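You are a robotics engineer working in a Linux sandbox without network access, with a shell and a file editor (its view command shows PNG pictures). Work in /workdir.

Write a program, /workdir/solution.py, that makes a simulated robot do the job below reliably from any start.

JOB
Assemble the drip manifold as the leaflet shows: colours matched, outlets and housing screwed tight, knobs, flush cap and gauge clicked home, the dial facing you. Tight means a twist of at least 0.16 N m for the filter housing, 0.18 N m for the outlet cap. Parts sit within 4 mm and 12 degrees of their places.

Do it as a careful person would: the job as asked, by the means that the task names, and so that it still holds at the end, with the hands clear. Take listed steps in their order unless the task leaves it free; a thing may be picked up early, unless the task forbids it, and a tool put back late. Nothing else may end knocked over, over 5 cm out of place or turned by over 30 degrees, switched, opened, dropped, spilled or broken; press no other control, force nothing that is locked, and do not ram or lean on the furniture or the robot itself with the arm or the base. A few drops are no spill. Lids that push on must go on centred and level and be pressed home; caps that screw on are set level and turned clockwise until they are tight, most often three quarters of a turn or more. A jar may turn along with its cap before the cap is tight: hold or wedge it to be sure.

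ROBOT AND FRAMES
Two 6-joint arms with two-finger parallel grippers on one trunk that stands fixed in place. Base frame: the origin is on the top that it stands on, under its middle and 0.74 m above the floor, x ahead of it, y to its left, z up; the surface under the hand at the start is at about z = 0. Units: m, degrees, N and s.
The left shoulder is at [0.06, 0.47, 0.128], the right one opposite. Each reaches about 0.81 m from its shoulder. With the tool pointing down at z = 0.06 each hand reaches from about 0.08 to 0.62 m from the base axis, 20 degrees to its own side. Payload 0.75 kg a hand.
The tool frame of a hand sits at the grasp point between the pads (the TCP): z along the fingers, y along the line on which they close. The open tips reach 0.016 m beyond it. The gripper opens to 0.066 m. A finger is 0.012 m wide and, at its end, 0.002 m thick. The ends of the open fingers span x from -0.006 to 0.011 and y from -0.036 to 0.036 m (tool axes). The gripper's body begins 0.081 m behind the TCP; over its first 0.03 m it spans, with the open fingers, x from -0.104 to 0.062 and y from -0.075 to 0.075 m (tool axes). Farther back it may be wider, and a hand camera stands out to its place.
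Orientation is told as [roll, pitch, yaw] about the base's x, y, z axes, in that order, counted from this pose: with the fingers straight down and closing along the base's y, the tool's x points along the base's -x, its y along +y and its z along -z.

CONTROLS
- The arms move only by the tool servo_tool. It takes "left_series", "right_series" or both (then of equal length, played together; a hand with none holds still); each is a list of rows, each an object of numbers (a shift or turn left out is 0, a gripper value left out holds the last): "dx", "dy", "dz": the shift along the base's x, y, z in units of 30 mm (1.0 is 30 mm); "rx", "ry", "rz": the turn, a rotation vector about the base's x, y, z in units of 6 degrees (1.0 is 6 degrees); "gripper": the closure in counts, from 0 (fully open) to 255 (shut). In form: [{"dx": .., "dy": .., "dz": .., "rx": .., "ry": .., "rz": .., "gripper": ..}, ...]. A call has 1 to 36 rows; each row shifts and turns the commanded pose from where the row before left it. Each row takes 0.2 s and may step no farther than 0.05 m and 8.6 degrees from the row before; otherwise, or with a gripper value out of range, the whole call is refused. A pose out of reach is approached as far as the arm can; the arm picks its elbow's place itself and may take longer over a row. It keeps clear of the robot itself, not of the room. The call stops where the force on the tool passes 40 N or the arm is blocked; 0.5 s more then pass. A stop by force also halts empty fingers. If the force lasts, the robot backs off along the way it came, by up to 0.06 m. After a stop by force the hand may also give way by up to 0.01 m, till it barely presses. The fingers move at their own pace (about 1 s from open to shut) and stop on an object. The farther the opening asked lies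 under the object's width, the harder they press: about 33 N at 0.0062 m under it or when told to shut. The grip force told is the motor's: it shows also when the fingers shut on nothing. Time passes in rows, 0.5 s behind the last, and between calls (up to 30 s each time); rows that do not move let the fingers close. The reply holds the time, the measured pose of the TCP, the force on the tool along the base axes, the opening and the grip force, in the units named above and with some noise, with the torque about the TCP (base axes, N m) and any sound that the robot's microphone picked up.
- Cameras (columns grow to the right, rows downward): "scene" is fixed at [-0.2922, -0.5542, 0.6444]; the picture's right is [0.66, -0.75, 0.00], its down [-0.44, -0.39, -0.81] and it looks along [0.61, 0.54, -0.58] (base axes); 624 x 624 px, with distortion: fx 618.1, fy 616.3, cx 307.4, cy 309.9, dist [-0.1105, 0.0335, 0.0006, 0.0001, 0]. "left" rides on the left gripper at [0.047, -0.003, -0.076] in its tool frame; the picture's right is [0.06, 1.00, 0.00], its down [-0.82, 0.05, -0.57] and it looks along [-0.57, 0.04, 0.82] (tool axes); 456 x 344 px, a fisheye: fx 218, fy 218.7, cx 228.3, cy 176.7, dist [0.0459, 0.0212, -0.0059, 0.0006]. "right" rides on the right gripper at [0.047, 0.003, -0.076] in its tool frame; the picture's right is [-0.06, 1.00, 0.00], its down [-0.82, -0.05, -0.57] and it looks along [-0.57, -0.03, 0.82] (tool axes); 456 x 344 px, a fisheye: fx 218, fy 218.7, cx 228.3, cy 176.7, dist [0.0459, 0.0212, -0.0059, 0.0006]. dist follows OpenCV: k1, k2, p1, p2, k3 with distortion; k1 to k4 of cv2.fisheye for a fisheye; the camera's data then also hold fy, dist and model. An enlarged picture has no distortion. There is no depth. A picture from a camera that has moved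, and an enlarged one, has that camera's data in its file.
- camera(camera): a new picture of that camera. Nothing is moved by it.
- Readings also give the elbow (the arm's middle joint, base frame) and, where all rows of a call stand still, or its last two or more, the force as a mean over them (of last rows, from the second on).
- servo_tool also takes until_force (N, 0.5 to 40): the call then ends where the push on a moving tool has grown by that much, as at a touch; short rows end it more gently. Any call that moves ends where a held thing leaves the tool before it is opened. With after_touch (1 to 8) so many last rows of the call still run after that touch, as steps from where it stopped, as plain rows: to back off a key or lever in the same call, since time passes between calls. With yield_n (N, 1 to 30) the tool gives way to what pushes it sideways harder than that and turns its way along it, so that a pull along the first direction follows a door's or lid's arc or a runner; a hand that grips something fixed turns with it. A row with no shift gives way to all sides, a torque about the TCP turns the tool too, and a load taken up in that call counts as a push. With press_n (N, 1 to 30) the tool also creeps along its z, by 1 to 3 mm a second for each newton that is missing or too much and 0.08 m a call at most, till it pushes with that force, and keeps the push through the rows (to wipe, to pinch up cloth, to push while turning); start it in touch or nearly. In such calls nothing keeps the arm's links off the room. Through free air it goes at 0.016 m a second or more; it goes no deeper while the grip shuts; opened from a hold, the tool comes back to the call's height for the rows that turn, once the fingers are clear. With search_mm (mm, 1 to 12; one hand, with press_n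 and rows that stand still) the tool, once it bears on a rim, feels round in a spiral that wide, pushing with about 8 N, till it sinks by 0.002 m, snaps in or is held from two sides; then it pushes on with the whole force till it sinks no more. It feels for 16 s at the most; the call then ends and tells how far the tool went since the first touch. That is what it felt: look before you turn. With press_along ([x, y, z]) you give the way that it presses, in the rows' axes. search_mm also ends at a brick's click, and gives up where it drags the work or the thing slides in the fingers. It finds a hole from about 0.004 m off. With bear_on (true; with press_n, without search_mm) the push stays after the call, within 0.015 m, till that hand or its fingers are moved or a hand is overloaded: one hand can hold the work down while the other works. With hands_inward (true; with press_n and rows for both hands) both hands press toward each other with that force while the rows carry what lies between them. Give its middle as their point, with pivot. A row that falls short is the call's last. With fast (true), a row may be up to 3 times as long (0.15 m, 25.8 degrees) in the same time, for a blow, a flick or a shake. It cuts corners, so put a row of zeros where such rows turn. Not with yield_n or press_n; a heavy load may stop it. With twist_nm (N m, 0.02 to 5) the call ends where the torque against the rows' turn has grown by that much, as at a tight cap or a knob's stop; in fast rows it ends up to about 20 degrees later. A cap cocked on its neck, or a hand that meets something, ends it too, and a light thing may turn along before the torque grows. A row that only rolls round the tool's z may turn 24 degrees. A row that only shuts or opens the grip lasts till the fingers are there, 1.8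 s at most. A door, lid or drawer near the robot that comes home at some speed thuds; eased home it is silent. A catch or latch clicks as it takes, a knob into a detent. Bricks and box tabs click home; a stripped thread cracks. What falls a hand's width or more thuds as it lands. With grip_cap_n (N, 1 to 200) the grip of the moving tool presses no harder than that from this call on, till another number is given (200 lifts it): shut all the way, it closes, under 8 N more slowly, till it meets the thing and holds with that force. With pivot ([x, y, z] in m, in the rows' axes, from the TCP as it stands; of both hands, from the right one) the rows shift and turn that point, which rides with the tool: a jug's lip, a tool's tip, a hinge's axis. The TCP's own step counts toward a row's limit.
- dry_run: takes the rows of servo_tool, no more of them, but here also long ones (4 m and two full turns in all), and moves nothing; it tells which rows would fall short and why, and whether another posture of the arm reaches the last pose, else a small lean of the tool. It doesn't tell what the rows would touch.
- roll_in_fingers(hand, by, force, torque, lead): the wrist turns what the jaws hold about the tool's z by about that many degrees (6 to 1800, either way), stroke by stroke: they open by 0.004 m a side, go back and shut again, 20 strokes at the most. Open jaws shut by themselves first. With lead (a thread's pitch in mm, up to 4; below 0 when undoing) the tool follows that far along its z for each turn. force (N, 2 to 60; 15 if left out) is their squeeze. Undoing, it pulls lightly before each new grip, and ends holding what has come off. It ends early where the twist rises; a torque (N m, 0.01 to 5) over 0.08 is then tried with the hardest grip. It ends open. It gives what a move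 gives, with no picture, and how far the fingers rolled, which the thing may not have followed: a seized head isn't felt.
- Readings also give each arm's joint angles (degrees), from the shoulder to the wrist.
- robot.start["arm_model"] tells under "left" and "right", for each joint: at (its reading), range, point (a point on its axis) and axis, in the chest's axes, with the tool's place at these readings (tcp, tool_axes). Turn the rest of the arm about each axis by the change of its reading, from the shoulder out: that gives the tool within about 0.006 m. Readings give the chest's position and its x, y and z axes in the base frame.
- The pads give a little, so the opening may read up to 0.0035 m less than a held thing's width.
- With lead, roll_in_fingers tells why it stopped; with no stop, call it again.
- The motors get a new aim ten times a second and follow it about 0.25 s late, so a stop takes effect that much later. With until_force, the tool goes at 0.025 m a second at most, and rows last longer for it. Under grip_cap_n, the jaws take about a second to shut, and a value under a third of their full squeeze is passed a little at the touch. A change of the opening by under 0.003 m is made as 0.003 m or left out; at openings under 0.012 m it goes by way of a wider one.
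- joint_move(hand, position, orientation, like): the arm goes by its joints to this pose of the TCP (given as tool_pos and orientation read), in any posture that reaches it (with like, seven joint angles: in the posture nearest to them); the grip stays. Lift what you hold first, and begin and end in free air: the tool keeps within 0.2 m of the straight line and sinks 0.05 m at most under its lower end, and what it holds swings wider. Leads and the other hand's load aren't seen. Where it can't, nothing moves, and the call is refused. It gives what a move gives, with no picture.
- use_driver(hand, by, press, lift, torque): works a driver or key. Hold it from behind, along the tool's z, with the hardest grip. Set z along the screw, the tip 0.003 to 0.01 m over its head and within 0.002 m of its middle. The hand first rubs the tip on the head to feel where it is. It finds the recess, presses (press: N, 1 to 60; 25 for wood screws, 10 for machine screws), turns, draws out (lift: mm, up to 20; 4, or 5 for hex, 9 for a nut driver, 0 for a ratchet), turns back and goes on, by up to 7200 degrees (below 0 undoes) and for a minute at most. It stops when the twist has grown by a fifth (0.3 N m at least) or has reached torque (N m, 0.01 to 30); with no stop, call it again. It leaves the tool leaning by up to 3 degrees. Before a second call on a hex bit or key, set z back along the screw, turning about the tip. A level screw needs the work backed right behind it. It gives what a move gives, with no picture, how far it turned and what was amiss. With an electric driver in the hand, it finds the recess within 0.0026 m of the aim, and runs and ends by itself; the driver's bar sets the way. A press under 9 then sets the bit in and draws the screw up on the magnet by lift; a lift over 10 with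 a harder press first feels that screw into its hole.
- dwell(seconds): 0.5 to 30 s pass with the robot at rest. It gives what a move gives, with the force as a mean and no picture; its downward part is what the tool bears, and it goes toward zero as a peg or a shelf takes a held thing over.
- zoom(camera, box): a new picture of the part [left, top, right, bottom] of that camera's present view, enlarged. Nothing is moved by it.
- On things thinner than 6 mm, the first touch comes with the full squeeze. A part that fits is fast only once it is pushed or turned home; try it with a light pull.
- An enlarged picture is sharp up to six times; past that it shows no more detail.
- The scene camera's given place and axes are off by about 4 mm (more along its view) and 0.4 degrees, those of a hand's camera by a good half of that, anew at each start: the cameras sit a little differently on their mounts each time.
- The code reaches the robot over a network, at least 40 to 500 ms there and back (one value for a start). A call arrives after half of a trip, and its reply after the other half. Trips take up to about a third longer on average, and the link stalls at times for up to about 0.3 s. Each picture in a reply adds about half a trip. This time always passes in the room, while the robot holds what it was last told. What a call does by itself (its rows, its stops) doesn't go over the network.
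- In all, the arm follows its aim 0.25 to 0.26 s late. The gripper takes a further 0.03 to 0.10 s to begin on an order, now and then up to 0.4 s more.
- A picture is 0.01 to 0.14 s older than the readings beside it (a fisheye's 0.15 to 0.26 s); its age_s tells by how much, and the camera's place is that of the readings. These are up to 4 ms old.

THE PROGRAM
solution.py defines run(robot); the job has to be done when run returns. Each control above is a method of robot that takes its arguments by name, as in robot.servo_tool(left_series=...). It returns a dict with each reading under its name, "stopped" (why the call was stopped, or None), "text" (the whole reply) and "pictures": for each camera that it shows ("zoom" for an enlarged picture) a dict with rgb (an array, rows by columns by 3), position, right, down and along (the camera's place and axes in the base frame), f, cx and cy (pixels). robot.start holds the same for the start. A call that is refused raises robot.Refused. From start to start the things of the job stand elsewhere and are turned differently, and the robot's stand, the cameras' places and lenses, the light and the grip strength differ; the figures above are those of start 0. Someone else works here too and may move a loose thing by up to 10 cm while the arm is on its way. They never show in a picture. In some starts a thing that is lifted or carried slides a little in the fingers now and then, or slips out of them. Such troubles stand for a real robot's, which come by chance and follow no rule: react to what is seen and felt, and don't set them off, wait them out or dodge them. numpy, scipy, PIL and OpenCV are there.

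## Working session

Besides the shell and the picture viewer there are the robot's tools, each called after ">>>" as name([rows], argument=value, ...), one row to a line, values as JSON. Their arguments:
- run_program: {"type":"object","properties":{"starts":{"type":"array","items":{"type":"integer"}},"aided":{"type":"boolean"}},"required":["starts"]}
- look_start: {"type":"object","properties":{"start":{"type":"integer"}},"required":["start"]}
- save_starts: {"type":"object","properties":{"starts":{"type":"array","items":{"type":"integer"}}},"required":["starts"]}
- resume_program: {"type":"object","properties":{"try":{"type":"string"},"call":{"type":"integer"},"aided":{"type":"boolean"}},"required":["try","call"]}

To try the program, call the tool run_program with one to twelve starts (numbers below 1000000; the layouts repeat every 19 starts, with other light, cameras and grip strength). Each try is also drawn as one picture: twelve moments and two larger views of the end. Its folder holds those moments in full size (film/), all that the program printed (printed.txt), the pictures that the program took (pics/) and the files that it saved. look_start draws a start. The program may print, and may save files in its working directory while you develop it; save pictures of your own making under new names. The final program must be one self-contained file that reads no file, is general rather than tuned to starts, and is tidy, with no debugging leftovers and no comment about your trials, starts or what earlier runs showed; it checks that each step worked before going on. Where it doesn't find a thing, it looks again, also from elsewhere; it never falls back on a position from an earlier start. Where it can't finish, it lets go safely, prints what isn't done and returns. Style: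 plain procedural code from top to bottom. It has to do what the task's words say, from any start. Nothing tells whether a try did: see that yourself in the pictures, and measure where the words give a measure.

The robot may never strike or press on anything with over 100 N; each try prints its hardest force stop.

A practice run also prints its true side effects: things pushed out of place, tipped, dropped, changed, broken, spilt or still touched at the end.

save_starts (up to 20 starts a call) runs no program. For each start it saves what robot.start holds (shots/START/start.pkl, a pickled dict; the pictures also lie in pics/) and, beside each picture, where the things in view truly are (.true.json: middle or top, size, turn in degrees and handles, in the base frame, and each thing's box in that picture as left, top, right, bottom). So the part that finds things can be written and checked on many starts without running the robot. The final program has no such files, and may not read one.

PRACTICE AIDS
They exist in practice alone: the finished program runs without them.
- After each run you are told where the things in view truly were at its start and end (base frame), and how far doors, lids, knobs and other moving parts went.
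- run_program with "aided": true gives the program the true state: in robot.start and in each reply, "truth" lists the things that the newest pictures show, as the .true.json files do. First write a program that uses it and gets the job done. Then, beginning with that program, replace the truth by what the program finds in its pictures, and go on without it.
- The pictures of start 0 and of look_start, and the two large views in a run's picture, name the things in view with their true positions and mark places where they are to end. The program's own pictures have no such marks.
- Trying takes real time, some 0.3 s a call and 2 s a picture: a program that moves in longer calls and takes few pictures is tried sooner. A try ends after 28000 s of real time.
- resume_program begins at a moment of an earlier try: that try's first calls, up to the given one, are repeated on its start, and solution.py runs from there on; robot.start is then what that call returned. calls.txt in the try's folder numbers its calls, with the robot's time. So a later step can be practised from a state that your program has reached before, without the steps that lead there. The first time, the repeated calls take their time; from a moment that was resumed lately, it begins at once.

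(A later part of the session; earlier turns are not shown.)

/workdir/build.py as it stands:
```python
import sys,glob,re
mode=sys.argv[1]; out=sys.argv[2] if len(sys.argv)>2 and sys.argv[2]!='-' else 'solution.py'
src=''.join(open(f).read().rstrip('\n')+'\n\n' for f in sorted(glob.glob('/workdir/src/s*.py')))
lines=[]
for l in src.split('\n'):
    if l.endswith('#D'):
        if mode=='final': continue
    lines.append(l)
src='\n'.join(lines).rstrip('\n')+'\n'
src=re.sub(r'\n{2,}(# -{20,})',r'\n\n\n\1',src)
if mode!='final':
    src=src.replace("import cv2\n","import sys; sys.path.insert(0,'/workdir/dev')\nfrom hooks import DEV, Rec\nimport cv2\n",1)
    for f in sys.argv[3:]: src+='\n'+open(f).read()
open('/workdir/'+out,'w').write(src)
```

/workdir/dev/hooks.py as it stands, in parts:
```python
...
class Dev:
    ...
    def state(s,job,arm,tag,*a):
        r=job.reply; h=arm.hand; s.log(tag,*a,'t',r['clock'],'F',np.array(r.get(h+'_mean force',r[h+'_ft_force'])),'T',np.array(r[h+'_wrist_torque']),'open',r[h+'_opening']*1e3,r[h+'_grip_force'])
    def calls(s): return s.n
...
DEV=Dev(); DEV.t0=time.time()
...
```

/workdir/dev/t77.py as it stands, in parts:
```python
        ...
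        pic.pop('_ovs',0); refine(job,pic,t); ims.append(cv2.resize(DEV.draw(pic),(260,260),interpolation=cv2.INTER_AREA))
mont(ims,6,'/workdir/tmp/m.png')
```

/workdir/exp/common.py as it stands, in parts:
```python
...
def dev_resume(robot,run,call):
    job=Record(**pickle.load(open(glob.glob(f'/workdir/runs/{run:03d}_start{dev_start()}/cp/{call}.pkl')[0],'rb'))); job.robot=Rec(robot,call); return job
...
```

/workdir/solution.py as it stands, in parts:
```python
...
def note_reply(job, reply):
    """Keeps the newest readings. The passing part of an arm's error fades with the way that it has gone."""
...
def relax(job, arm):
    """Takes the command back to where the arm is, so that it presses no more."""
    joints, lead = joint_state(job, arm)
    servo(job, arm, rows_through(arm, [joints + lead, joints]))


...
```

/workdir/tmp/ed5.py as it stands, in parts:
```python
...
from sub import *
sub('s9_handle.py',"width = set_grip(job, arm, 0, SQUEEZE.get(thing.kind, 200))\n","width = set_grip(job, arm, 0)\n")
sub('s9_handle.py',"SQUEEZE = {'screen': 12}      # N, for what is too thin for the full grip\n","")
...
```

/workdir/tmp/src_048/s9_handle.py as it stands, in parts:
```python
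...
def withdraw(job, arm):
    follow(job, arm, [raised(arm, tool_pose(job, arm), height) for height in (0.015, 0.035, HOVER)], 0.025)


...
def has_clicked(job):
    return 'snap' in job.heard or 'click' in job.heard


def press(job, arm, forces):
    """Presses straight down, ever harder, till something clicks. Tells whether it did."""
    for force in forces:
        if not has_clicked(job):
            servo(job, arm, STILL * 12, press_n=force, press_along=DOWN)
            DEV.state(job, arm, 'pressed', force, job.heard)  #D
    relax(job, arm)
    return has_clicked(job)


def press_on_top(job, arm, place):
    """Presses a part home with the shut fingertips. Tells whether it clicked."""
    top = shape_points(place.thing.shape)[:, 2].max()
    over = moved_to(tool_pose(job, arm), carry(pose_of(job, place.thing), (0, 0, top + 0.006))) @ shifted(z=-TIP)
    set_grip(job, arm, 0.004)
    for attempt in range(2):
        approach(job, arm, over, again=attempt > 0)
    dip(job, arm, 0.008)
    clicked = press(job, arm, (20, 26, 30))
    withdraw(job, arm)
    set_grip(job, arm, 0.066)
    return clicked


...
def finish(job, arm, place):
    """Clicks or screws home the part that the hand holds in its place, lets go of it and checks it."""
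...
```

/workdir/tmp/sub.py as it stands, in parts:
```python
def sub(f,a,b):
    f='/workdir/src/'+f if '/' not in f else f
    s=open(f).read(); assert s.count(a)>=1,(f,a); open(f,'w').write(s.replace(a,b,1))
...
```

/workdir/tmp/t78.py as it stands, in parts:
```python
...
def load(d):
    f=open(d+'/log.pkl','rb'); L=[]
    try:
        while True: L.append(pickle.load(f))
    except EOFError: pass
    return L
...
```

```bash
cd /workdir && cat > tmp/t79.py <<'E'
exec(open('tmp/t78.py').read().split('rows=[]')[0])
out=[]
for d in sorted(glob.glob('runs/0[34][0-9]_start*')):
    if int(d[5:8])<36 or int(d[5:8])==45: continue
    try: L=load(d)
    except FileNotFoundError: continue
    L=[x for x in L if x[0]=='servo_tool' and isinstance(x[2],dict) and 'clock' in x[2]]
    for i,(n,a,r) in enumerate(L[:-4]):
        h='left' if 'left_series' in a else 'right'
        if a.get('press_n') and not a.get('search_mm') and not L[i+1][1].get('press_n') and r[h+'_opening']>0.012:
            s=L[i+3][1].get(h+'_series',[])
            if not(len(s)==1 and set(s[0])=={'gripper'}): continue
            g=lambda k,key:L[i+k][2][h+key]
            out.append((a['press_n'],r[h+'_opening']*1000,*[g(k,'_ft_force')[2] for k in range(4)],*[(g(k+1,'_tool_pos')[2]-g(k,'_tool_pos')[2])*1000 for k in range(3)], *[np.hypot(*g(k,'_ft_force')[:2]) for k in range(3)],np.hypot(*(np.array(g(3,'_tool_pos'))-g(2,'_tool_pos'))[:2])*1000))
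O=np.array(out)
for name,m in (('knob',O[:,0]==12),('flush',(O[:,0]>12)&(O[:,1]>21)&(O[:,1]<23)),('gauge',(O[:,0]>12)&~((O[:,1]>21)&(O[:,1]<23)))):
    X=O[m]; print(name,len(X))
    for k,lab in enumerate('Fz0 Fz1 Fz2 Fz3 dz1 dz2 dzopen Fh0 Fh1 Fh2 dxyopen'.split()): print('  ',lab,np.round(np.percentile(X[:,2+k],[0,10,50,75,90,97,100]),1))
E
python tmp/t79.py
```

```text
knob 82
   Fz0 [15.1 15.9 17.3 18.  18.6 19.3 20.8]
   Fz1 [-5.7 -3.8  0.3  2.9  4.8  7.1  9.3]
   Fz2 [-7.5 -5.3 -0.5  2.4  4.6  7.7  8.5]
   Fz3 [-5.  -4.  -1.   0.6  1.6  2.9  3.8]
   dz1 [-0.2  0.   0.3  0.6  1.9  2.7  3.7]
   dz2 [-1.2 -0.2  0.1  0.3  0.5  0.9  1.5]
   dzopen [-2.9 -0.5  0.2  0.4  1.3  2.5  3.1]
   Fh0 [ 0.2  1.4  5.1  7.6 12.4 15.9 17.2]
   Fh1 [ 0.4  2.2 10.  14.4 18.9 24.  25.4]
   Fh2 [ 0.4  1.   8.  12.6 17.  20.1 24.3]
   dxyopen [0.  0.2 1.1 1.5 2.5 3.1 3.4]
flush 1
   Fz0 [26.2 26.2 26.2 26.2 26.2 26.2 26.2]
   Fz1 [3.2 3.2 3.2 3.2 3.2 3.2 3.2]
   Fz2 [3.3 3.3 3.3 3.3 3.3 3.3 3.3]
   Fz3 [1.7 1.7 1.7 1.7 1.7 1.7 1.7]
   dz1 [0.3 0.3 0.3 0.3 0.3 0.3 0.3]
   dz2 [0. 0. 0. 0. 0. 0. 0.]
   dzopen [0.3 0.3 0.3 0.3 0.3 0.3 0.3]
   Fh0 [7.8 7.8 7.8 7.8 7.8 7.8 7.8]
   Fh1 [2. 2. 2. 2. 2. 2. 2.]
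   Fh2 [7.2 7.2 7.2 7.2 7.2 7.2 7.2]
   dxyopen [1.2 1.2 1.2 1.2 1.2 1.2 1.2]
gauge 23
   Fz0 [19.4 24.2 25.2 26.  27.6 27.7 27.9]
   Fz1 [-9.3 -6.2  1.5  4.2  5.9  9.9 11.2]
   Fz2 [-16.6 -14.2  -2.6   2.8   5.4   7.9  10.5]
   Fz3 [-5.8 -4.9 -2.  -0.   2.   5.1  7.7]
   dz1 [-0.4 -0.2  0.1  0.2  0.3  0.3  0.3]
   dz2 [-0.3 -0.1  0.1  0.1  0.6  0.9  1. ]
   dzopen [-1.2 -0.2  0.3  1.8  3.1  3.1  3.2]
   Fh0 [ 0.3  0.6  3.4  7.1 10.9 12.3 12.3]
   Fh1 [ 0.4  2.8 12.1 24.5 26.4 31.3 31.7]
   Fh2 [ 1.9  3.4  9.3 13.8 21.  25.9 30.3]
   dxyopen [0.1 0.3 2.3 3.1 3.7 4.5 4.6]
```

```bash
cd /workdir && python - <<'E'
import sys; sys.path.insert(0,'/workdir/tmp')
from sub import sub
sub('s9_handle.py',"""            DEV.state(job, arm, 'pressed', force, job.heard)  #D
    relax(job, arm)
    return has_clicked(job)""","""            DEV.state(job, arm, 'pressed', force, job.heard)  #D
    return has_clicked(job)""")
sub('s9_handle.py',"""    clicked = press(job, arm, (20, 26, 30))
    withdraw(job, arm)""","""    clicked = press(job, arm, (20, 26, 30))
    relax(job, arm)
    withdraw(job, arm)""")
E
diff -r tmp/src_048 src; cat > exp/e21.py <<'E'
def run(robot):
    job=dev_resume(robot,49,98); arm=job.arms[1]; note_reply(job,robot.start)
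    place=job.places[1]; job.heard=''
    global press
    real=press; calls=[]
    def once(job,arm,forces):
        calls.append(1)
        return False if len(calls)==1 else real(job,arm,forces)
    press=once
    try: finish(job,arm,place)
    except Trouble as t: print(t)
    print(place.done)
E
python build.py dev solution.py exp/common.py exp/e21.py
```

```text
diff -r tmp/src_048/s9_handle.py src/s9_handle.py
344d343
<     relax(job, arm)
356a356
>     relax(job, arm)
```

>>> resume_program(try="048_start132", call=109)

```text
start 132: the program ran to its end; ended at 261 s after 12 calls; force stops 0; side effects: none; picture: runs/057_start132/film.png
truly, at the start (base frame, m): drip manifold middle [0.431, 0.048, 0.039], turned -88.0 degrees; filter screen middle [0.164, 0.278, 0.029], turned 91.0 degrees; flow insert middle [0.217, -0.208, 0.013], turned 138.0 degrees; line marker middle [0.381, -0.311, 0.056], turned -93.0 degrees; flow insert middle [0.204, -0.064, 0.013], turned 171.0 degrees; line marker middle [0.473, -0.317, 0.056], turned -93.0 degrees; flow insert middle [0.164, 0.227, 0.013], turned -26.0 degrees; line marker middle [0.335, -0.309, 0.056], turned -93.0 degrees; flow insert middle [0.167, -0.167, 0.013], turned 70.0 degrees; line marker middle [0.427, -0.314, 0.056], turned -93.0 degrees; filter housing middle [0.39, 0.462, 0.025], turned -75.0 degrees; flush cap middle [0.304, 0.319, 0.008], turned -22.0 degrees; pressure gauge middle [0.144, -0.004, 0.01], turned -105.0 degrees; outlet cap middle [0.283, -0.014, 0.021], turned -117.0 degrees; valve knob middle [0.155, -0.079, 0.008], turned 172.0 degrees; outlet cap middle [0.224, 0.13, 0.021], turned 104.0 degrees
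truly, at the end (base frame, m): drip manifold middle [0.431, 0.048, 0.039], turned -88.0 degrees; filter screen middle [0.164, 0.278, 0.029], turned 91.0 degrees; flow insert middle [0.217, -0.208, 0.013], turned 138.0 degrees; line marker middle [0.381, -0.311, 0.056], turned -93.0 degrees; flow insert middle [0.204, -0.064, 0.013], turned 171.0 degrees; line marker middle [0.473, -0.317, 0.056], turned -93.0 degrees; flow insert middle [0.164, 0.227, 0.013], turned -26.0 degrees; line marker middle [0.335, -0.309, 0.056], turned -93.0 degrees; flow insert middle [0.167, -0.167, 0.013], turned 70.0 degrees; line marker middle [0.427, -0.314, 0.056], turned -93.0 degrees; filter housing middle [0.39, 0.462, 0.025], turned -75.0 degrees; flush cap middle [0.304, 0.319, 0.008], turned -22.0 degrees; pressure gauge middle [0.144, -0.004, 0.01], turned -105.0 degrees; outlet cap middle [0.283, -0.014, 0.021], turned -117.0 degrees; valve knob middle [0.399, 0.005, 0.054], turned 128.0 degrees; outlet cap middle [0.224, 0.13, 0.021], turned 104.0 degrees
True
```

```bash
cd /workdir && python build.py final solution.py && python tmp/lint.py; awk 'length>120' solution.py; grep -n "DEV\|#D" solution.py; cp solution.py tmp/final_058.py; diff tmp/final_048.py solution.py; head -28 solution.py
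```

```text
unused top: []
dups: []
undefined: set()
unused fields: set()
1632d1631
<     relax(job, arm)
1644a1644
>     relax(job, arm)
"""Assembles the drip manifold as its leaflet shows.

Every thing is described by a few rods and boxes. Their edges are matched with the hand cameras' pictures. That tells
where the parts lie, how they sit in the fingers and, from the manifold, where the hands truly are.
Poses are 4x4 matrices in metres, in the base frame. Shapes are given in millimetres.
"""
from collections import namedtuple
from itertools import product

import cv2
import numpy as np
from numpy.linalg import inv, norm
from scipy.ndimage import map_coordinates
from scipy.optimize import least_squares, minimize
from scipy.spatial.transform import Rotation

MM = 0.001
DEG = np.pi / 180
HANDS = ('left', 'right')
UP, DOWN = (0, 0, 1), [0, 0, -1]


class Trouble(Exception):
    """A step did not work."""


class Record:
    """Named values."""
```

>>> run_program(starts=[136,137,138,139,140,141,142,143,144,145,146,147])

```text
start 136: the program ran to its end; ended at 1886 s after 863 calls; force stops 0; side effects: none; picture: runs/058_start136/film.png
truly, at the start (base frame, m): drip manifold middle [0.416, 0.012, 0.039], turned -91.0 degrees; filter screen middle [0.196, 0.237, 0.029], turned 50.0 degrees; flow insert middle [0.301, -0.092, 0.013], turned -123.0 degrees; line marker middle [0.289, -0.354, 0.056], turned -86.0 degrees; flow insert middle [0.363, 0.295, 0.013], turned -71.0 degrees; line marker middle [0.381, -0.347, 0.056], turned -86.0 degrees; flow insert middle [0.306, -0.03, 0.013], turned -68.0 degrees; line marker middle [0.243, -0.357, 0.056], turned -86.0 degrees; flow insert middle [0.239, -0.251, 0.013], turned 1.0 degrees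; line marker middle [0.335, -0.35, 0.056], turned -86.0 degrees; filter housing middle [0.443, 0.295, 0.025], turned -140.0 degrees; flush cap middle [0.535, 0.313, 0.008], turned 105.0 degrees; pressure gauge middle [0.182, -0.175, 0.01], turned 156.0 degrees; outlet cap middle [0.089, 0.3, 0.021], turned -8.0 degrees; valve knob middle [0.193, -0.077, 0.008], turned 14.0 degrees; outlet cap middle [0.282, 0.298, 0.021], turned -127.0 degrees
truly, at the end (base frame, m): drip manifold middle [0.425, 0.019, 0.039], turned -93.0 degrees; filter screen middle [0.444, 0.164, 0.087], turned 106.0 degrees; line marker middle [0.48, 0.037, 0.068], turned -93.0 degrees; line marker middle [0.476, -0.026, 0.068], turned -93.0 degrees; line marker middle [0.475, -0.091, 0.068], turned -93.0 degrees; line marker middle [0.468, -0.154, 0.068], turned -93.0 degrees; filter housing middle [0.444, 0.164, 0.097], turned 41.0 degrees; flush cap middle [0.444, 0.164, 0.129], turned 118.0 degrees; pressure gauge middle [0.441, 0.1, 0.092], turned -93.0 degrees; outlet cap middle [0.438, 0.04, 0.089], turned -148.0 degrees; valve knob middle [0.386, -0.085, 0.054], turned -41.0 degrees; outlet cap middle [0.427, -0.152, 0.089], turned 107.0 degrees; valve knob middle [0.389, -0.022, 0.054], turned 74.0 degrees; outlet cap middle [0.434, -0.024, 0.089], turned -63.0 degrees; valve knob middle [0.393, 0.042, 0.054], turned 104.0 degrees; outlet cap middle [0.431, -0.088, 0.089], turned 51.0 degrees
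the knob is not where it was; trying again
The manifold is assembled.

start 137: the program ran to its end; ended at 1649 s after 847 calls; force stops 0; side effects: none; picture: runs/058_start137/film.png
truly, at the start (base frame, m): drip manifold middle [0.434, -0.014, 0.039], turned -90.0 degrees; filter screen middle [0.472, 0.343, 0.029], turned 84.0 degrees; flow insert middle [0.361, 0.244, 0.013], turned 173.0 degrees; line marker middle [0.369, -0.366, 0.056], turned -103.0 degrees; flow insert middle [0.238, -0.027, 0.013], turned -17.0 degrees; line marker middle [0.458, -0.386, 0.056], turned -103.0 degrees; flow insert middle [0.321, -0.23, 0.013], turned 59.0 degrees; line marker middle [0.324, -0.356, 0.056], turned -103.0 degrees; flow insert middle [0.074, 0.057, 0.013], turned -135.0 degrees; line marker middle [0.414, -0.376, 0.056], turned -103.0 degrees; filter housing middle [0.359, 0.35, 0.025], turned -20.0 degrees; flush cap middle [0.499, 0.249, 0.008], turned -115.0 degrees; pressure gauge middle [0.192, 0.283, 0.01], turned 55.0 degrees; outlet cap middle [0.298, 0.07, 0.021], turned -132.0 degrees; valve knob middle [0.286, -0.001, 0.008], turned 25.0 degrees; outlet cap middle [0.234, 0.034, 0.021], turned -86.0 degrees
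truly, at the end (base frame, m): drip manifold middle [0.437, -0.011, 0.039], turned -89.0 degrees; filter screen middle [0.446, 0.136, 0.087], turned 103.0 degrees; line marker middle [0.491, 0.012, 0.068], turned -90.0 degrees; line marker middle [0.493, -0.052, 0.068], turned -89.0 degrees; line marker middle [0.494, -0.116, 0.068], turned -89.0 degrees; line marker middle [0.492, -0.18, 0.068], turned -89.0 degrees; filter housing middle [0.446, 0.135, 0.097], turned 55.0 degrees; flush cap middle [0.446, 0.135, 0.129], turned -101.0 degrees; pressure gauge middle [0.447, 0.071, 0.092], turned -89.0 degrees; outlet cap middle [0.448, 0.011, 0.089], turned -89.0 degrees; valve knob middle [0.403, 0.011, 0.054], turned 24.0 degrees; outlet cap middle [0.451, -0.181, 0.089], turned 132.0 degrees; valve knob middle [0.404, -0.053, 0.054], turned 145.0 degrees; outlet cap middle [0.45, -0.117, 0.089], turned -123.0 degrees; valve knob middle [0.405, -0.117, 0.054], turned -160.0 degrees; outlet cap middle [0.449, -0.053, 0.089], turned -96.0 degrees
The manifold is assembled.

start 138: the program ran to its end; ended at 1886 s after 849 calls; force stops 0; side effects: none; picture: runs/058_start138/film.png
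truly, at the start (base frame, m): drip manifold middle [0.42, 0.056, 0.039], turned -90.0 degrees; filter screen middle [0.28, 0.417, 0.029], turned -112.0 degrees; flow insert middle [0.163, 0.155, 0.013], turned 13.0 degrees; line marker middle [0.398, -0.309, 0.056], turned -111.0 degrees; flow insert middle [0.501, 0.329, 0.013], turned 45.0 degrees; line marker middle [0.483, -0.342, 0.056], turned -111.0 degrees; flow insert middle [0.229, -0.098, 0.013], turned -66.0 degrees; line marker middle [0.355, -0.293, 0.056], turned -111.0 degrees; flow insert middle [0.143, -0.111, 0.013], turned 54.0 degrees; line marker middle [0.44, -0.326, 0.056], turned -111.0 degrees; filter housing middle [0.158, 0.245, 0.025], turned 65.0 degrees; flush cap middle [0.296, 0.026, 0.008], turned 126.0 degrees; pressure gauge middle [0.231, 0.285, 0.01], turned -79.0 degrees; outlet cap middle [0.355, 0.345, 0.021], turned 131.0 degrees; valve knob middle [0.23, -0.014, 0.008], turned 74.0 degrees; outlet cap middle [0.066, 0.309, 0.021], turned -115.0 degrees
truly, at the end (base frame, m): drip manifold middle [0.422, 0.056, 0.039], turned -91.0 degrees; filter screen middle [0.436, 0.202, 0.087], turned -98.0 degrees; line marker middle [0.475, 0.077, 0.068], turned -91.0 degrees; line marker middle [0.477, 0.013, 0.068], turned -91.0 degrees; line marker middle [0.473, -0.051, 0.068], turned -91.0 degrees; line marker middle [0.471, -0.115, 0.068], turned -91.0 degrees; filter housing middle [0.436, 0.202, 0.097], turned 26.0 degrees; flush cap middle [0.436, 0.202, 0.129], turned -171.0 degrees; pressure gauge middle [0.435, 0.138, 0.092], turned -92.0 degrees; outlet cap middle [0.432, 0.014, 0.089], turned 128.0 degrees; valve knob middle [0.384, -0.113, 0.054], turned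 -12.0 degrees; outlet cap middle [0.433, 0.078, 0.089], turned -44.0 degrees; valve knob middle [0.386, -0.049, 0.054], turned 11.0 degrees; outlet cap middle [0.429, -0.114, 0.089], turned -78.0 degrees; valve knob middle [0.389, 0.079, 0.054], turned -84.0 degrees; outlet cap middle [0.431, -0.05, 0.089], turned 59.0 degrees
The manifold is assembled.

start 139: the program ran to its end; ended at 1905 s after 838 calls; force stops 0; side effects: none; picture: runs/058_start139/film.png
truly, at the start (base frame, m): drip manifold middle [0.384, 0.036, 0.039], turned -90.0 degrees; filter screen middle [0.39, 0.42, 0.029], turned -110.0 degrees; flow insert middle [0.202, -0.141, 0.013], turned 159.0 degrees; line marker middle [0.385, -0.297, 0.056], turned -89.0 degrees; flow insert middle [0.15, 0.213, 0.013], turned 105.0 degrees; line marker middle [0.477, -0.295, 0.056], turned -89.0 degrees; flow insert middle [0.196, 0.108, 0.013], turned 169.0 degrees; line marker middle [0.339, -0.298, 0.056], turned -89.0 degrees; flow insert middle [0.229, 0.318, 0.013], turned -103.0 degrees; line marker middle [0.431, -0.296, 0.056], turned -89.0 degrees; filter housing middle [0.219, 0.419, 0.025], turned -102.0 degrees; flush cap middle [0.274, 0.117, 0.008], turned -87.0 degrees; pressure gauge middle [0.122, 0.306, 0.01], turned 143.0 degrees; outlet cap middle [0.067, 0.219, 0.021], turned 160.0 degrees; valve knob middle [0.256, -0.147, 0.008], turned -158.0 degrees; outlet cap middle [0.264, 0.044, 0.021], turned -109.0 degrees
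truly, at the end (base frame, m): drip manifold middle [0.38, 0.037, 0.039], turned -90.0 degrees; filter screen middle [0.391, 0.183, 0.087], turned -97.0 degrees; line marker middle [0.433, 0.058, 0.068], turned -90.0 degrees; line marker middle [0.432, -0.006, 0.068], turned -90.0 degrees; line marker middle [0.432, -0.069, 0.068], turned -90.0 degrees; line marker middle [0.435, -0.133, 0.068], turned -90.0 degrees; filter housing middle [0.391, 0.183, 0.097], turned -18.0 degrees; flush cap middle [0.391, 0.183, 0.129], turned -56.0 degrees; pressure gauge middle [0.391, 0.119, 0.092], turned -91.0 degrees; outlet cap middle [0.391, 0.059, 0.089], turned -131.0 degrees; valve knob middle [0.346, -0.133, 0.054], turned 160.0 degrees; outlet cap middle [0.391, -0.133, 0.089], turned 178.0 degrees; valve knob middle [0.346, -0.005, 0.054], turned 107.0 degrees; outlet cap middle [0.391, -0.069, 0.089], turned 135.0 degrees; valve knob middle [0.346, 0.059, 0.054], turned -80.0 degrees; outlet cap middle [0.391, -0.005, 0.089], turned -122.0 degrees
the knob is not where it was; trying again
The manifold is assembled.

start 140: the program ran to its end; ended at 1795 s after 930 calls; force stops 0; side effects: none; picture: runs/058_start140/film.png
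truly, at the start (base frame, m): drip manifold middle [0.434, -0.014, 0.039], turned -90.0 degrees; filter screen middle [0.433, 0.259, 0.029], turned 43.0 degrees; flow insert middle [0.189, -0.095, 0.013], turned -48.0 degrees; line marker middle [0.434, -0.386, 0.056], turned -101.0 degrees; flow insert middle [0.104, 0.31, 0.013], turned 169.0 degrees; line marker middle [0.524, -0.404, 0.056], turned -101.0 degrees; flow insert middle [0.402, -0.305, 0.013], turned -126.0 degrees; line marker middle [0.389, -0.378, 0.056], turned -101.0 degrees; flow insert middle [0.153, 0.027, 0.013], turned 80.0 degrees; line marker middle [0.479, -0.395, 0.056], turned -101.0 degrees; filter housing middle [0.248, 0.334, 0.025], turned -75.0 degrees; flush cap middle [0.449, 0.447, 0.008], turned 74.0 degrees; pressure gauge middle [0.259, 0.108, 0.01], turned -169.0 degrees; outlet cap middle [0.117, 0.131, 0.021], turned -99.0 degrees; valve knob middle [0.501, -0.297, 0.008], turned -11.0 degrees; outlet cap middle [0.118, -0.122, 0.021], turned -155.0 degrees
truly, at the end (base frame, m): drip manifold middle [0.43, -0.015, 0.039], turned -92.0 degrees; filter screen middle [0.446, 0.131, 0.087], turned 72.0 degrees; line marker middle [0.483, 0.006, 0.068], turned -92.0 degrees; line marker middle [0.481, -0.058, 0.068], turned -92.0 degrees; line marker middle [0.483, -0.123, 0.068], turned -92.0 degrees; line marker middle [0.481, -0.186, 0.068], turned -92.0 degrees; filter housing middle [0.445, 0.131, 0.097], turned -33.0 degrees; flush cap middle [0.445, 0.131, 0.129], turned -3.0 degrees; pressure gauge middle [0.444, 0.067, 0.092], turned -92.0 degrees; outlet cap middle [0.442, 0.007, 0.089], turned -45.0 degrees; valve knob middle [0.395, -0.056, 0.054],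 turned -56.0 degrees; outlet cap middle [0.438, -0.121, 0.089], turned 118.0 degrees; valve knob middle [0.393, -0.12, 0.054], turned 130.0 degrees; outlet cap middle [0.44, -0.057, 0.089], turned 129.0 degrees; valve knob middle [0.397, 0.008, 0.054], turned 79.0 degrees; outlet cap middle [0.436, -0.185, 0.089], turned -22.0 degrees
what was taken for the knob does not look like it; trying again
The manifold is assembled.

start 141: the program ran to its end; ended at 1668 s after 883 calls; force stops 0; side effects: none; picture: runs/058_start141/film.png
truly, at the start (base frame, m): drip manifold middle [0.367, 0.038, 0.039], turned -90.0 degrees; filter screen middle [0.217, 0.165, 0.029], turned -34.0 degrees; flow insert middle [0.117, 0.172, 0.013], turned 124.0 degrees; line marker middle [0.308, -0.231, 0.056], turned -86.0 degrees; flow insert middle [0.249, 0.45, 0.013], turned 170.0 degrees; line marker middle [0.4, -0.225, 0.056], turned -86.0 degrees; flow insert middle [0.103, 0.121, 0.013], turned 106.0 degrees; line marker middle [0.262, -0.234, 0.056], turned -86.0 degrees; flow insert middle [0.088, 0.293, 0.013], turned -70.0 degrees; line marker middle [0.354, -0.228, 0.056], turned -86.0 degrees; filter housing middle [0.456, 0.335, 0.025], turned -97.0 degrees; flush cap middle [0.17, 0.373, 0.008], turned -43.0 degrees; pressure gauge middle [0.001, 0.166, 0.01], turned -13.0 degrees; outlet cap middle [0.246, 0.075, 0.021], turned 43.0 degrees; valve knob middle [0.099, 0.073, 0.008], turned -90.0 degrees; outlet cap middle [0.353, 0.349, 0.021], turned 149.0 degrees
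truly, at the end (base frame, m): drip manifold middle [0.375, 0.04, 0.039], turned -91.0 degrees; filter screen middle [0.389, 0.186, 0.087], turned 9.0 degrees; line marker middle [0.43, 0.061, 0.068], turned -91.0 degrees; line marker middle [0.431, -0.003, 0.068], turned -91.0 degrees; line marker middle [0.428, -0.067, 0.068], turned -91.0 degrees; line marker middle [0.429, -0.131, 0.068], turned -91.0 degrees; filter housing middle [0.388, 0.186, 0.097], turned -46.0 degrees; flush cap middle [0.388, 0.186, 0.129], turned 1.0 degrees; pressure gauge middle [0.387, 0.122, 0.092], turned -90.0 degrees; outlet cap middle [0.384, -0.13, 0.089], turned -53.0 degrees; valve knob middle [0.342, 0.062, 0.054], turned 13.0 degrees; outlet cap middle [0.387, 0.062, 0.089], turned 150.0 degrees; valve knob middle [0.34, -0.066, 0.054], turned -100.0 degrees; outlet cap middle [0.386, -0.002, 0.089], turned 0.0 degrees; valve knob middle [0.341, -0.002, 0.054], turned -129.0 degrees; outlet cap middle [0.385, -0.066, 0.089], turned 128.0 degrees
The manifold is assembled.

start 142: the program ran to its end; ended at 1898 s after 908 calls; force stops 0; side effects: none; picture: runs/058_start142/film.png
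truly, at the start (base frame, m): drip manifold middle [0.434, -0.014, 0.039], turned -90.0 degrees; filter screen middle [0.264, 0.038, 0.029], turned -149.0 degrees; flow insert middle [0.274, -0.022, 0.013], turned 84.0 degrees; line marker middle [0.363, -0.331, 0.056], turned -94.0 degrees; flow insert middle [0.106, 0.194, 0.013], turned 8.0 degrees; line marker middle [0.455, -0.338, 0.056], turned -94.0 degrees; flow insert middle [0.218, -0.345, 0.013], turned -93.0 degrees; line marker middle [0.317, -0.328, 0.056], turned -94.0 degrees; flow insert middle [0.207, 0.295, 0.013], turned -5.0 degrees; line marker middle [0.409, -0.334, 0.056], turned -94.0 degrees; filter housing middle [0.381, 0.282, 0.025], turned -108.0 degrees; flush cap middle [0.219, 0.118, 0.008], turned 83.0 degrees; pressure gauge middle [0.497, 0.283, 0.01], turned 106.0 degrees; outlet cap middle [0.216, -0.074, 0.021], turned -87.0 degrees; valve knob middle [0.268, 0.093, 0.008], turned 45.0 degrees; outlet cap middle [0.417, 0.368, 0.021], turned 44.0 degrees
truly, at the end (base frame, m): drip manifold middle [0.431, -0.01, 0.039], turned -93.0 degrees; filter screen middle [0.45, 0.135, 0.087], turned -93.0 degrees; line marker middle [0.488, 0.008, 0.068], turned -93.0 degrees; line marker middle [0.482, -0.056, 0.068], turned -93.0 degrees; line marker middle [0.478, -0.119, 0.068], turned -93.0 degrees; line marker middle [0.474, -0.183, 0.068], turned -93.0 degrees; filter housing middle [0.45, 0.135, 0.097], turned 8.0 degrees; flush cap middle [0.45, 0.135, 0.129], turned 136.0 degrees; pressure gauge middle [0.446, 0.071, 0.092], turned -94.0 degrees; outlet cap middle [0.432, -0.181, 0.089], turned 171.0 degrees; valve knob middle [0.398, 0.014, 0.054], turned 101.0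 degrees; outlet cap middle [0.443, 0.011, 0.089], turned 62.0 degrees; valve knob middle [0.394, -0.05, 0.054], turned -168.0 degrees; outlet cap middle [0.436, -0.117, 0.089], turned -141.0 degrees; valve knob middle [0.391, -0.114, 0.054], turned -97.0 degrees; outlet cap middle [0.439, -0.053, 0.089], turned -37.0 degrees
the housing is not where it was; trying again
The manifold is assembled.

start 143: the program ran to its end; ended at 1544 s after 847 calls; force stops 0; side effects: none; picture: runs/058_start143/film.png
truly, at the start (base frame, m): drip manifold middle [0.434, -0.014, 0.039], turned -90.0 degrees; filter screen middle [0.199, -0.008, 0.029], turned -178.0 degrees; flow insert middle [0.331, 0.021, 0.013], turned 107.0 degrees; line marker middle [0.313, -0.349, 0.056], turned -69.0 degrees; flow insert middle [0.11, 0.198, 0.013], turned -81.0 degrees; line marker middle [0.399, -0.316, 0.056], turned -69.0 degrees; flow insert middle [0.213, 0.108, 0.013], turned 13.0 degrees; line marker middle [0.27, -0.366, 0.056], turned -69.0 degrees; flow insert middle [0.243, 0.031, 0.013], turned 105.0 degrees; line marker middle [0.356, -0.333, 0.056], turned -69.0 degrees; filter housing middle [0.368, 0.37, 0.025], turned -126.0 degrees; flush cap middle [0.312, 0.275, 0.008], turned 179.0 degrees; pressure gauge middle [0.114, 0.073, 0.01], turned 25.0 degrees; outlet cap middle [0.102, -0.085, 0.021], turned 154.0 degrees; valve knob middle [0.191, -0.14, 0.008], turned 54.0 degrees; outlet cap middle [0.32, -0.244, 0.021], turned 121.0 degrees
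truly, at the end (base frame, m): drip manifold middle [0.441, -0.019, 0.039], turned -91.0 degrees; filter screen middle [0.455, 0.128, 0.087], turned -106.0 degrees; line marker middle [0.496, 0.002, 0.068], turned -91.0 degrees; line marker middle [0.496, -0.062, 0.068], turned -91.0 degrees; line marker middle [0.495, -0.126, 0.068], turned -91.0 degrees; line marker middle [0.491, -0.19, 0.068], turned -91.0 degrees; filter housing middle [0.455, 0.127, 0.097], turned -47.0 degrees; flush cap middle [0.455, 0.127, 0.129], turned -136.0 degrees; pressure gauge middle [0.454, 0.063, 0.092], turned -91.0 degrees; outlet cap middle [0.451, -0.125, 0.089], turned 48.0 degrees; valve knob middle [0.408, 0.004, 0.054], turned 133.0 degrees; outlet cap middle [0.452, -0.061, 0.089], turned 121.0 degrees; valve knob middle [0.407, -0.06, 0.054], turned -114.0 degrees; outlet cap middle [0.45, -0.189, 0.089], turned 55.0 degrees; valve knob middle [0.406, -0.124, 0.054], turned -102.0 degrees; outlet cap middle [0.453, 0.003, 0.089], turned 150.0 degrees
the cap left the fingers; trying again
The manifold is assembled.

start 144: the program ran to its end; ended at 1603 s after 849 calls; force stops 0; side effects: none; picture: runs/058_start144/film.png
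truly, at the start (base frame, m): drip manifold middle [0.365, -0.009, 0.039], turned -90.0 degrees; filter screen middle [0.307, 0.332, 0.029], turned -48.0 degrees; flow insert middle [0.238, -0.045, 0.013], turned -36.0 degrees; line marker middle [0.32, -0.374, 0.056], turned -93.0 degrees; flow insert middle [0.394, 0.249, 0.013], turned 4.0 degrees; line marker middle [0.412, -0.379, 0.056], turned -93.0 degrees; flow insert middle [0.307, -0.301, 0.013], turned 22.0 degrees; line marker middle [0.274, -0.371, 0.056], turned -93.0 degrees; flow insert middle [0.138, 0.299, 0.013], turned -29.0 degrees; line marker middle [0.366, -0.376, 0.056], turned -93.0 degrees; filter housing middle [0.381, 0.352, 0.025], turned -79.0 degrees; flush cap middle [0.159, -0.069, 0.008], turned 120.0 degrees; pressure gauge middle [0.229, 0.254, 0.01], turned -131.0 degrees; outlet cap middle [0.243, -0.171, 0.021], turned 110.0 degrees; valve knob middle [0.118, -0.222, 0.008], turned -105.0 degrees; outlet cap middle [0.129, 0.11, 0.021], turned -46.0 degrees
truly, at the end (base frame, m): drip manifold middle [0.367, -0.007, 0.039], turned -91.0 degrees; filter screen middle [0.379, 0.139, 0.087], turned -17.0 degrees; line marker middle [0.421, 0.014, 0.068], turned -91.0 degrees; line marker middle [0.419, -0.05, 0.068], turned -91.0 degrees; line marker middle [0.419, -0.114, 0.068], turned -90.0 degrees; line marker middle [0.419, -0.178, 0.068], turned -91.0 degrees; filter housing middle [0.38, 0.139, 0.097], turned 2.0 degrees; flush cap middle [0.38, 0.139, 0.129], turned -165.0 degrees; pressure gauge middle [0.379, 0.075, 0.092], turned -91.0 degrees; outlet cap middle [0.376, -0.113, 0.089], turned -83.0 degrees; valve knob middle [0.332, -0.049, 0.054], turned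 179.0 degrees; outlet cap middle [0.378, 0.015, 0.089], turned 8.0 degrees; valve knob middle [0.331, -0.113, 0.054], turned -50.0 degrees; outlet cap middle [0.377, -0.049, 0.089], turned 64.0 degrees; valve knob middle [0.333, 0.015, 0.054], turned -26.0 degrees; outlet cap middle [0.376, -0.177, 0.089], turned -151.0 degrees
The manifold is assembled.

start 145: the program ran to its end; ended at 1535 s after 815 calls; force stops 0; side effects: none; picture: runs/058_start145/film.png
truly, at the start (base frame, m): drip manifold middle [0.433, -0.082, 0.039], turned -88.0 degrees; filter screen middle [0.496, 0.231, 0.029], turned -94.0 degrees; flow insert middle [0.229, -0.081, 0.013], turned -128.0 degrees; line marker middle [0.308, -0.367, 0.056], turned -99.0 degrees; flow insert middle [0.082, 0.15, 0.013], turned -79.0 degrees; line marker middle [0.399, -0.381, 0.056], turned -99.0 degrees; flow insert middle [0.192, -0.333, 0.013], turned -92.0 degrees; line marker middle [0.262, -0.36, 0.056], turned -99.0 degrees; flow insert middle [0.319, -0.235, 0.013], turned -129.0 degrees; line marker middle [0.353, -0.374, 0.056], turned -99.0 degrees; filter housing middle [0.241, 0.047, 0.025], turned 84.0 degrees; flush cap middle [0.321, 0.096, 0.008], turned -62.0 degrees; pressure gauge middle [0.278, 0.342, 0.01], turned 67.0 degrees; outlet cap middle [0.297, -0.033, 0.021], turned -109.0 degrees; valve knob middle [0.141, -0.194, 0.008], turned -177.0 degrees; outlet cap middle [0.147, 0.173, 0.021], turned 96.0 degrees
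truly, at the end (base frame, m): drip manifold middle [0.429, -0.081, 0.039], turned -91.0 degrees; filter screen middle [0.442, 0.065, 0.087], turned -66.0 degrees; line marker middle [0.482, -0.059, 0.068], turned -91.0 degrees; line marker middle [0.484, -0.123, 0.068], turned -91.0 degrees; line marker middle [0.481, -0.188, 0.068], turned -91.0 degrees; line marker middle [0.481, -0.252, 0.068], turned -91.0 degrees; filter housing middle [0.441, 0.065, 0.097], turned -60.0 degrees; flush cap middle [0.441, 0.065, 0.129], turned -18.0 degrees; pressure gauge middle [0.441, 0.001, 0.092], turned -91.0 degrees; outlet cap middle [0.439, -0.187, 0.089], turned 156.0 degrees; valve knob middle [0.395, -0.059, 0.054], turned 105.0 degrees; outlet cap middle [0.438, -0.251, 0.089], turned -2.0 degrees; valve knob middle [0.395, -0.123, 0.054], turned -160.0 degrees; outlet cap middle [0.44, -0.123, 0.089], turned -2.0 degrees; valve knob middle [0.393, -0.251, 0.054], turned -139.0 degrees; outlet cap middle [0.44, -0.059, 0.089], turned 148.0 degrees
The manifold is assembled.

start 146: the program ran to its end; ended at 2028 s after 918 calls; force stops 0; side effects: none; picture: runs/058_start146/film.png
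truly, at the start (base frame, m): drip manifold middle [0.434, -0.014, 0.039], turned -90.0 degrees; filter screen middle [0.177, 0.208, 0.029], turned -157.0 degrees; flow insert middle [0.288, -0.066, 0.013], turned -93.0 degrees; line marker middle [0.47, -0.38, 0.056], turned -86.0 degrees; flow insert middle [0.181, -0.108, 0.013], turned 130.0 degrees; line marker middle [0.562, -0.374, 0.056], turned -86.0 degrees; flow insert middle [0.199, -0.218, 0.013], turned 57.0 degrees; line marker middle [0.424, -0.383, 0.056], turned -86.0 degrees; flow insert middle [0.322, -0.338, 0.013], turned -147.0 degrees; line marker middle [0.516, -0.377, 0.056], turned -86.0 degrees; filter housing middle [0.241, 0.365, 0.025], turned -37.0 degrees; flush cap middle [0.471, 0.388, 0.008], turned 178.0 degrees; pressure gauge middle [0.099, 0.131, 0.01], turned -81.0 degrees; outlet cap middle [0.317, -0.13, 0.021], turned -148.0 degrees; valve knob middle [0.185, 0.11, 0.008], turned -58.0 degrees; outlet cap middle [0.487, 0.285, 0.021], turned -133.0 degrees
truly, at the end (base frame, m): drip manifold middle [0.436, -0.011, 0.039], turned -91.0 degrees; filter screen middle [0.448, 0.135, 0.087], turned -105.0 degrees; line marker middle [0.49, 0.01, 0.068], turned -90.0 degrees; line marker middle [0.491, -0.054, 0.068], turned -91.0 degrees; line marker middle [0.489, -0.117, 0.068], turned -90.0 degrees; line marker middle [0.491, -0.181, 0.068], turned -91.0 degrees; filter housing middle [0.449, 0.135, 0.097], turned -27.0 degrees; flush cap middle [0.449, 0.135, 0.129], turned -123.0 degrees; pressure gauge middle [0.448, 0.071, 0.092], turned -90.0 degrees; outlet cap middle [0.446, -0.117, 0.089], turned 43.0 degrees; valve knob middle [0.403, 0.012, 0.054], turned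 -2.0 degrees; outlet cap middle [0.448, 0.011, 0.089], turned -134.0 degrees; valve knob middle [0.402, -0.052, 0.054], turned -127.0 degrees; outlet cap middle [0.446, -0.181, 0.089], turned -164.0 degrees; valve knob middle [0.401, -0.18, 0.054], turned -116.0 degrees; outlet cap middle [0.447, -0.053, 0.089], turned 179.0 degrees
the marker is not home; trying again
The manifold is assembled.

start 147: the program ran to its end; ended at 1683 s after 801 calls; force stops 0; side effects: none; picture: runs/058_start147/film.png
truly, at the start (base frame, m): drip manifold middle [0.439, -0.015, 0.039], turned -91.0 degrees; filter screen middle [0.535, 0.332, 0.029], turned 91.0 degrees; flow insert middle [0.188, 0.174, 0.013], turned 56.0 degrees; line marker middle [0.378, -0.356, 0.056], turned -86.0 degrees; flow insert middle [0.133, 0.343, 0.013], turned -104.0 degrees; line marker middle [0.469, -0.35, 0.056], turned -86.0 degrees; flow insert middle [0.318, -0.023, 0.013], turned 162.0 degrees; line marker middle [0.332, -0.359, 0.056], turned -86.0 degrees; flow insert middle [0.228, 0.292, 0.013], turned -9.0 degrees; line marker middle [0.423, -0.353, 0.056], turned -86.0 degrees; filter housing middle [0.106, 0.082, 0.025], turned -58.0 degrees; flush cap middle [0.066, 0.192, 0.008], turned -62.0 degrees; pressure gauge middle [0.308, 0.242, 0.01], turned 51.0 degrees; outlet cap middle [0.204, 0.07, 0.021], turned -16.0 degrees; valve knob middle [0.33, -0.071, 0.008], turned 76.0 degrees; outlet cap middle [0.457, 0.365, 0.021], turned -50.0 degrees
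truly, at the end (base frame, m): drip manifold middle [0.436, -0.013, 0.039], turned -92.0 degrees; filter screen middle [0.451, 0.132, 0.087], turned 103.0 degrees; line marker middle [0.378, -0.356, 0.056], turned -86.0 degrees; line marker middle [0.469, -0.35, 0.056], turned -86.0 degrees; line marker middle [0.332, -0.359, 0.056], turned -86.0 degrees; line marker middle [0.423, -0.353, 0.056], turned -86.0 degrees; filter housing middle [0.452, 0.132, 0.097], turned 55.0 degrees; flush cap middle [0.452, 0.132, 0.129], turned 26.0 degrees; pressure gauge middle [0.308, 0.242, 0.01], turned 51.0 degrees; outlet cap middle [0.441, -0.183, 0.089], turned -123.0 degrees; valve knob middle [0.396, -0.182, 0.054], turned 103.0 degrees; outlet cap middle [0.448, 0.008, 0.089], turned -67.0 degrees; valve knob middle [0.403, 0.01, 0.054], turned 85.0 degrees; outlet cap middle [0.446, -0.056, 0.089], turned 73.0 degrees; valve knob middle [0.398, -0.118, 0.054], turned -64.0 degrees; outlet cap middle [0.443, -0.119, 0.089], turned 114.0 degrees
there is no way to take the gauge; trying again
there is no way to take the gauge; trying again
the hand cannot get at the gauge; trying again
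there is no way to take the gauge; trying again
there is no way to take the gauge; trying again
there is no way to take the gauge; trying again
there is no way to take the gauge; trying again
there is no way to take the gauge; trying again
there is no way to take the gauge; trying again
there is no way to take the gauge; trying again
there is no way to take the gauge; trying again
there is no way to take the gauge; trying again
there is no way to take the gauge; trying again
there is no way to take the gauge; trying again
there is no way to take the gauge; trying again
there is no way to take the gauge; trying again
Giving up: the gauge could not be fitted.
Not done: gauge, green marker, orange marker, blue marker, red marker.
```

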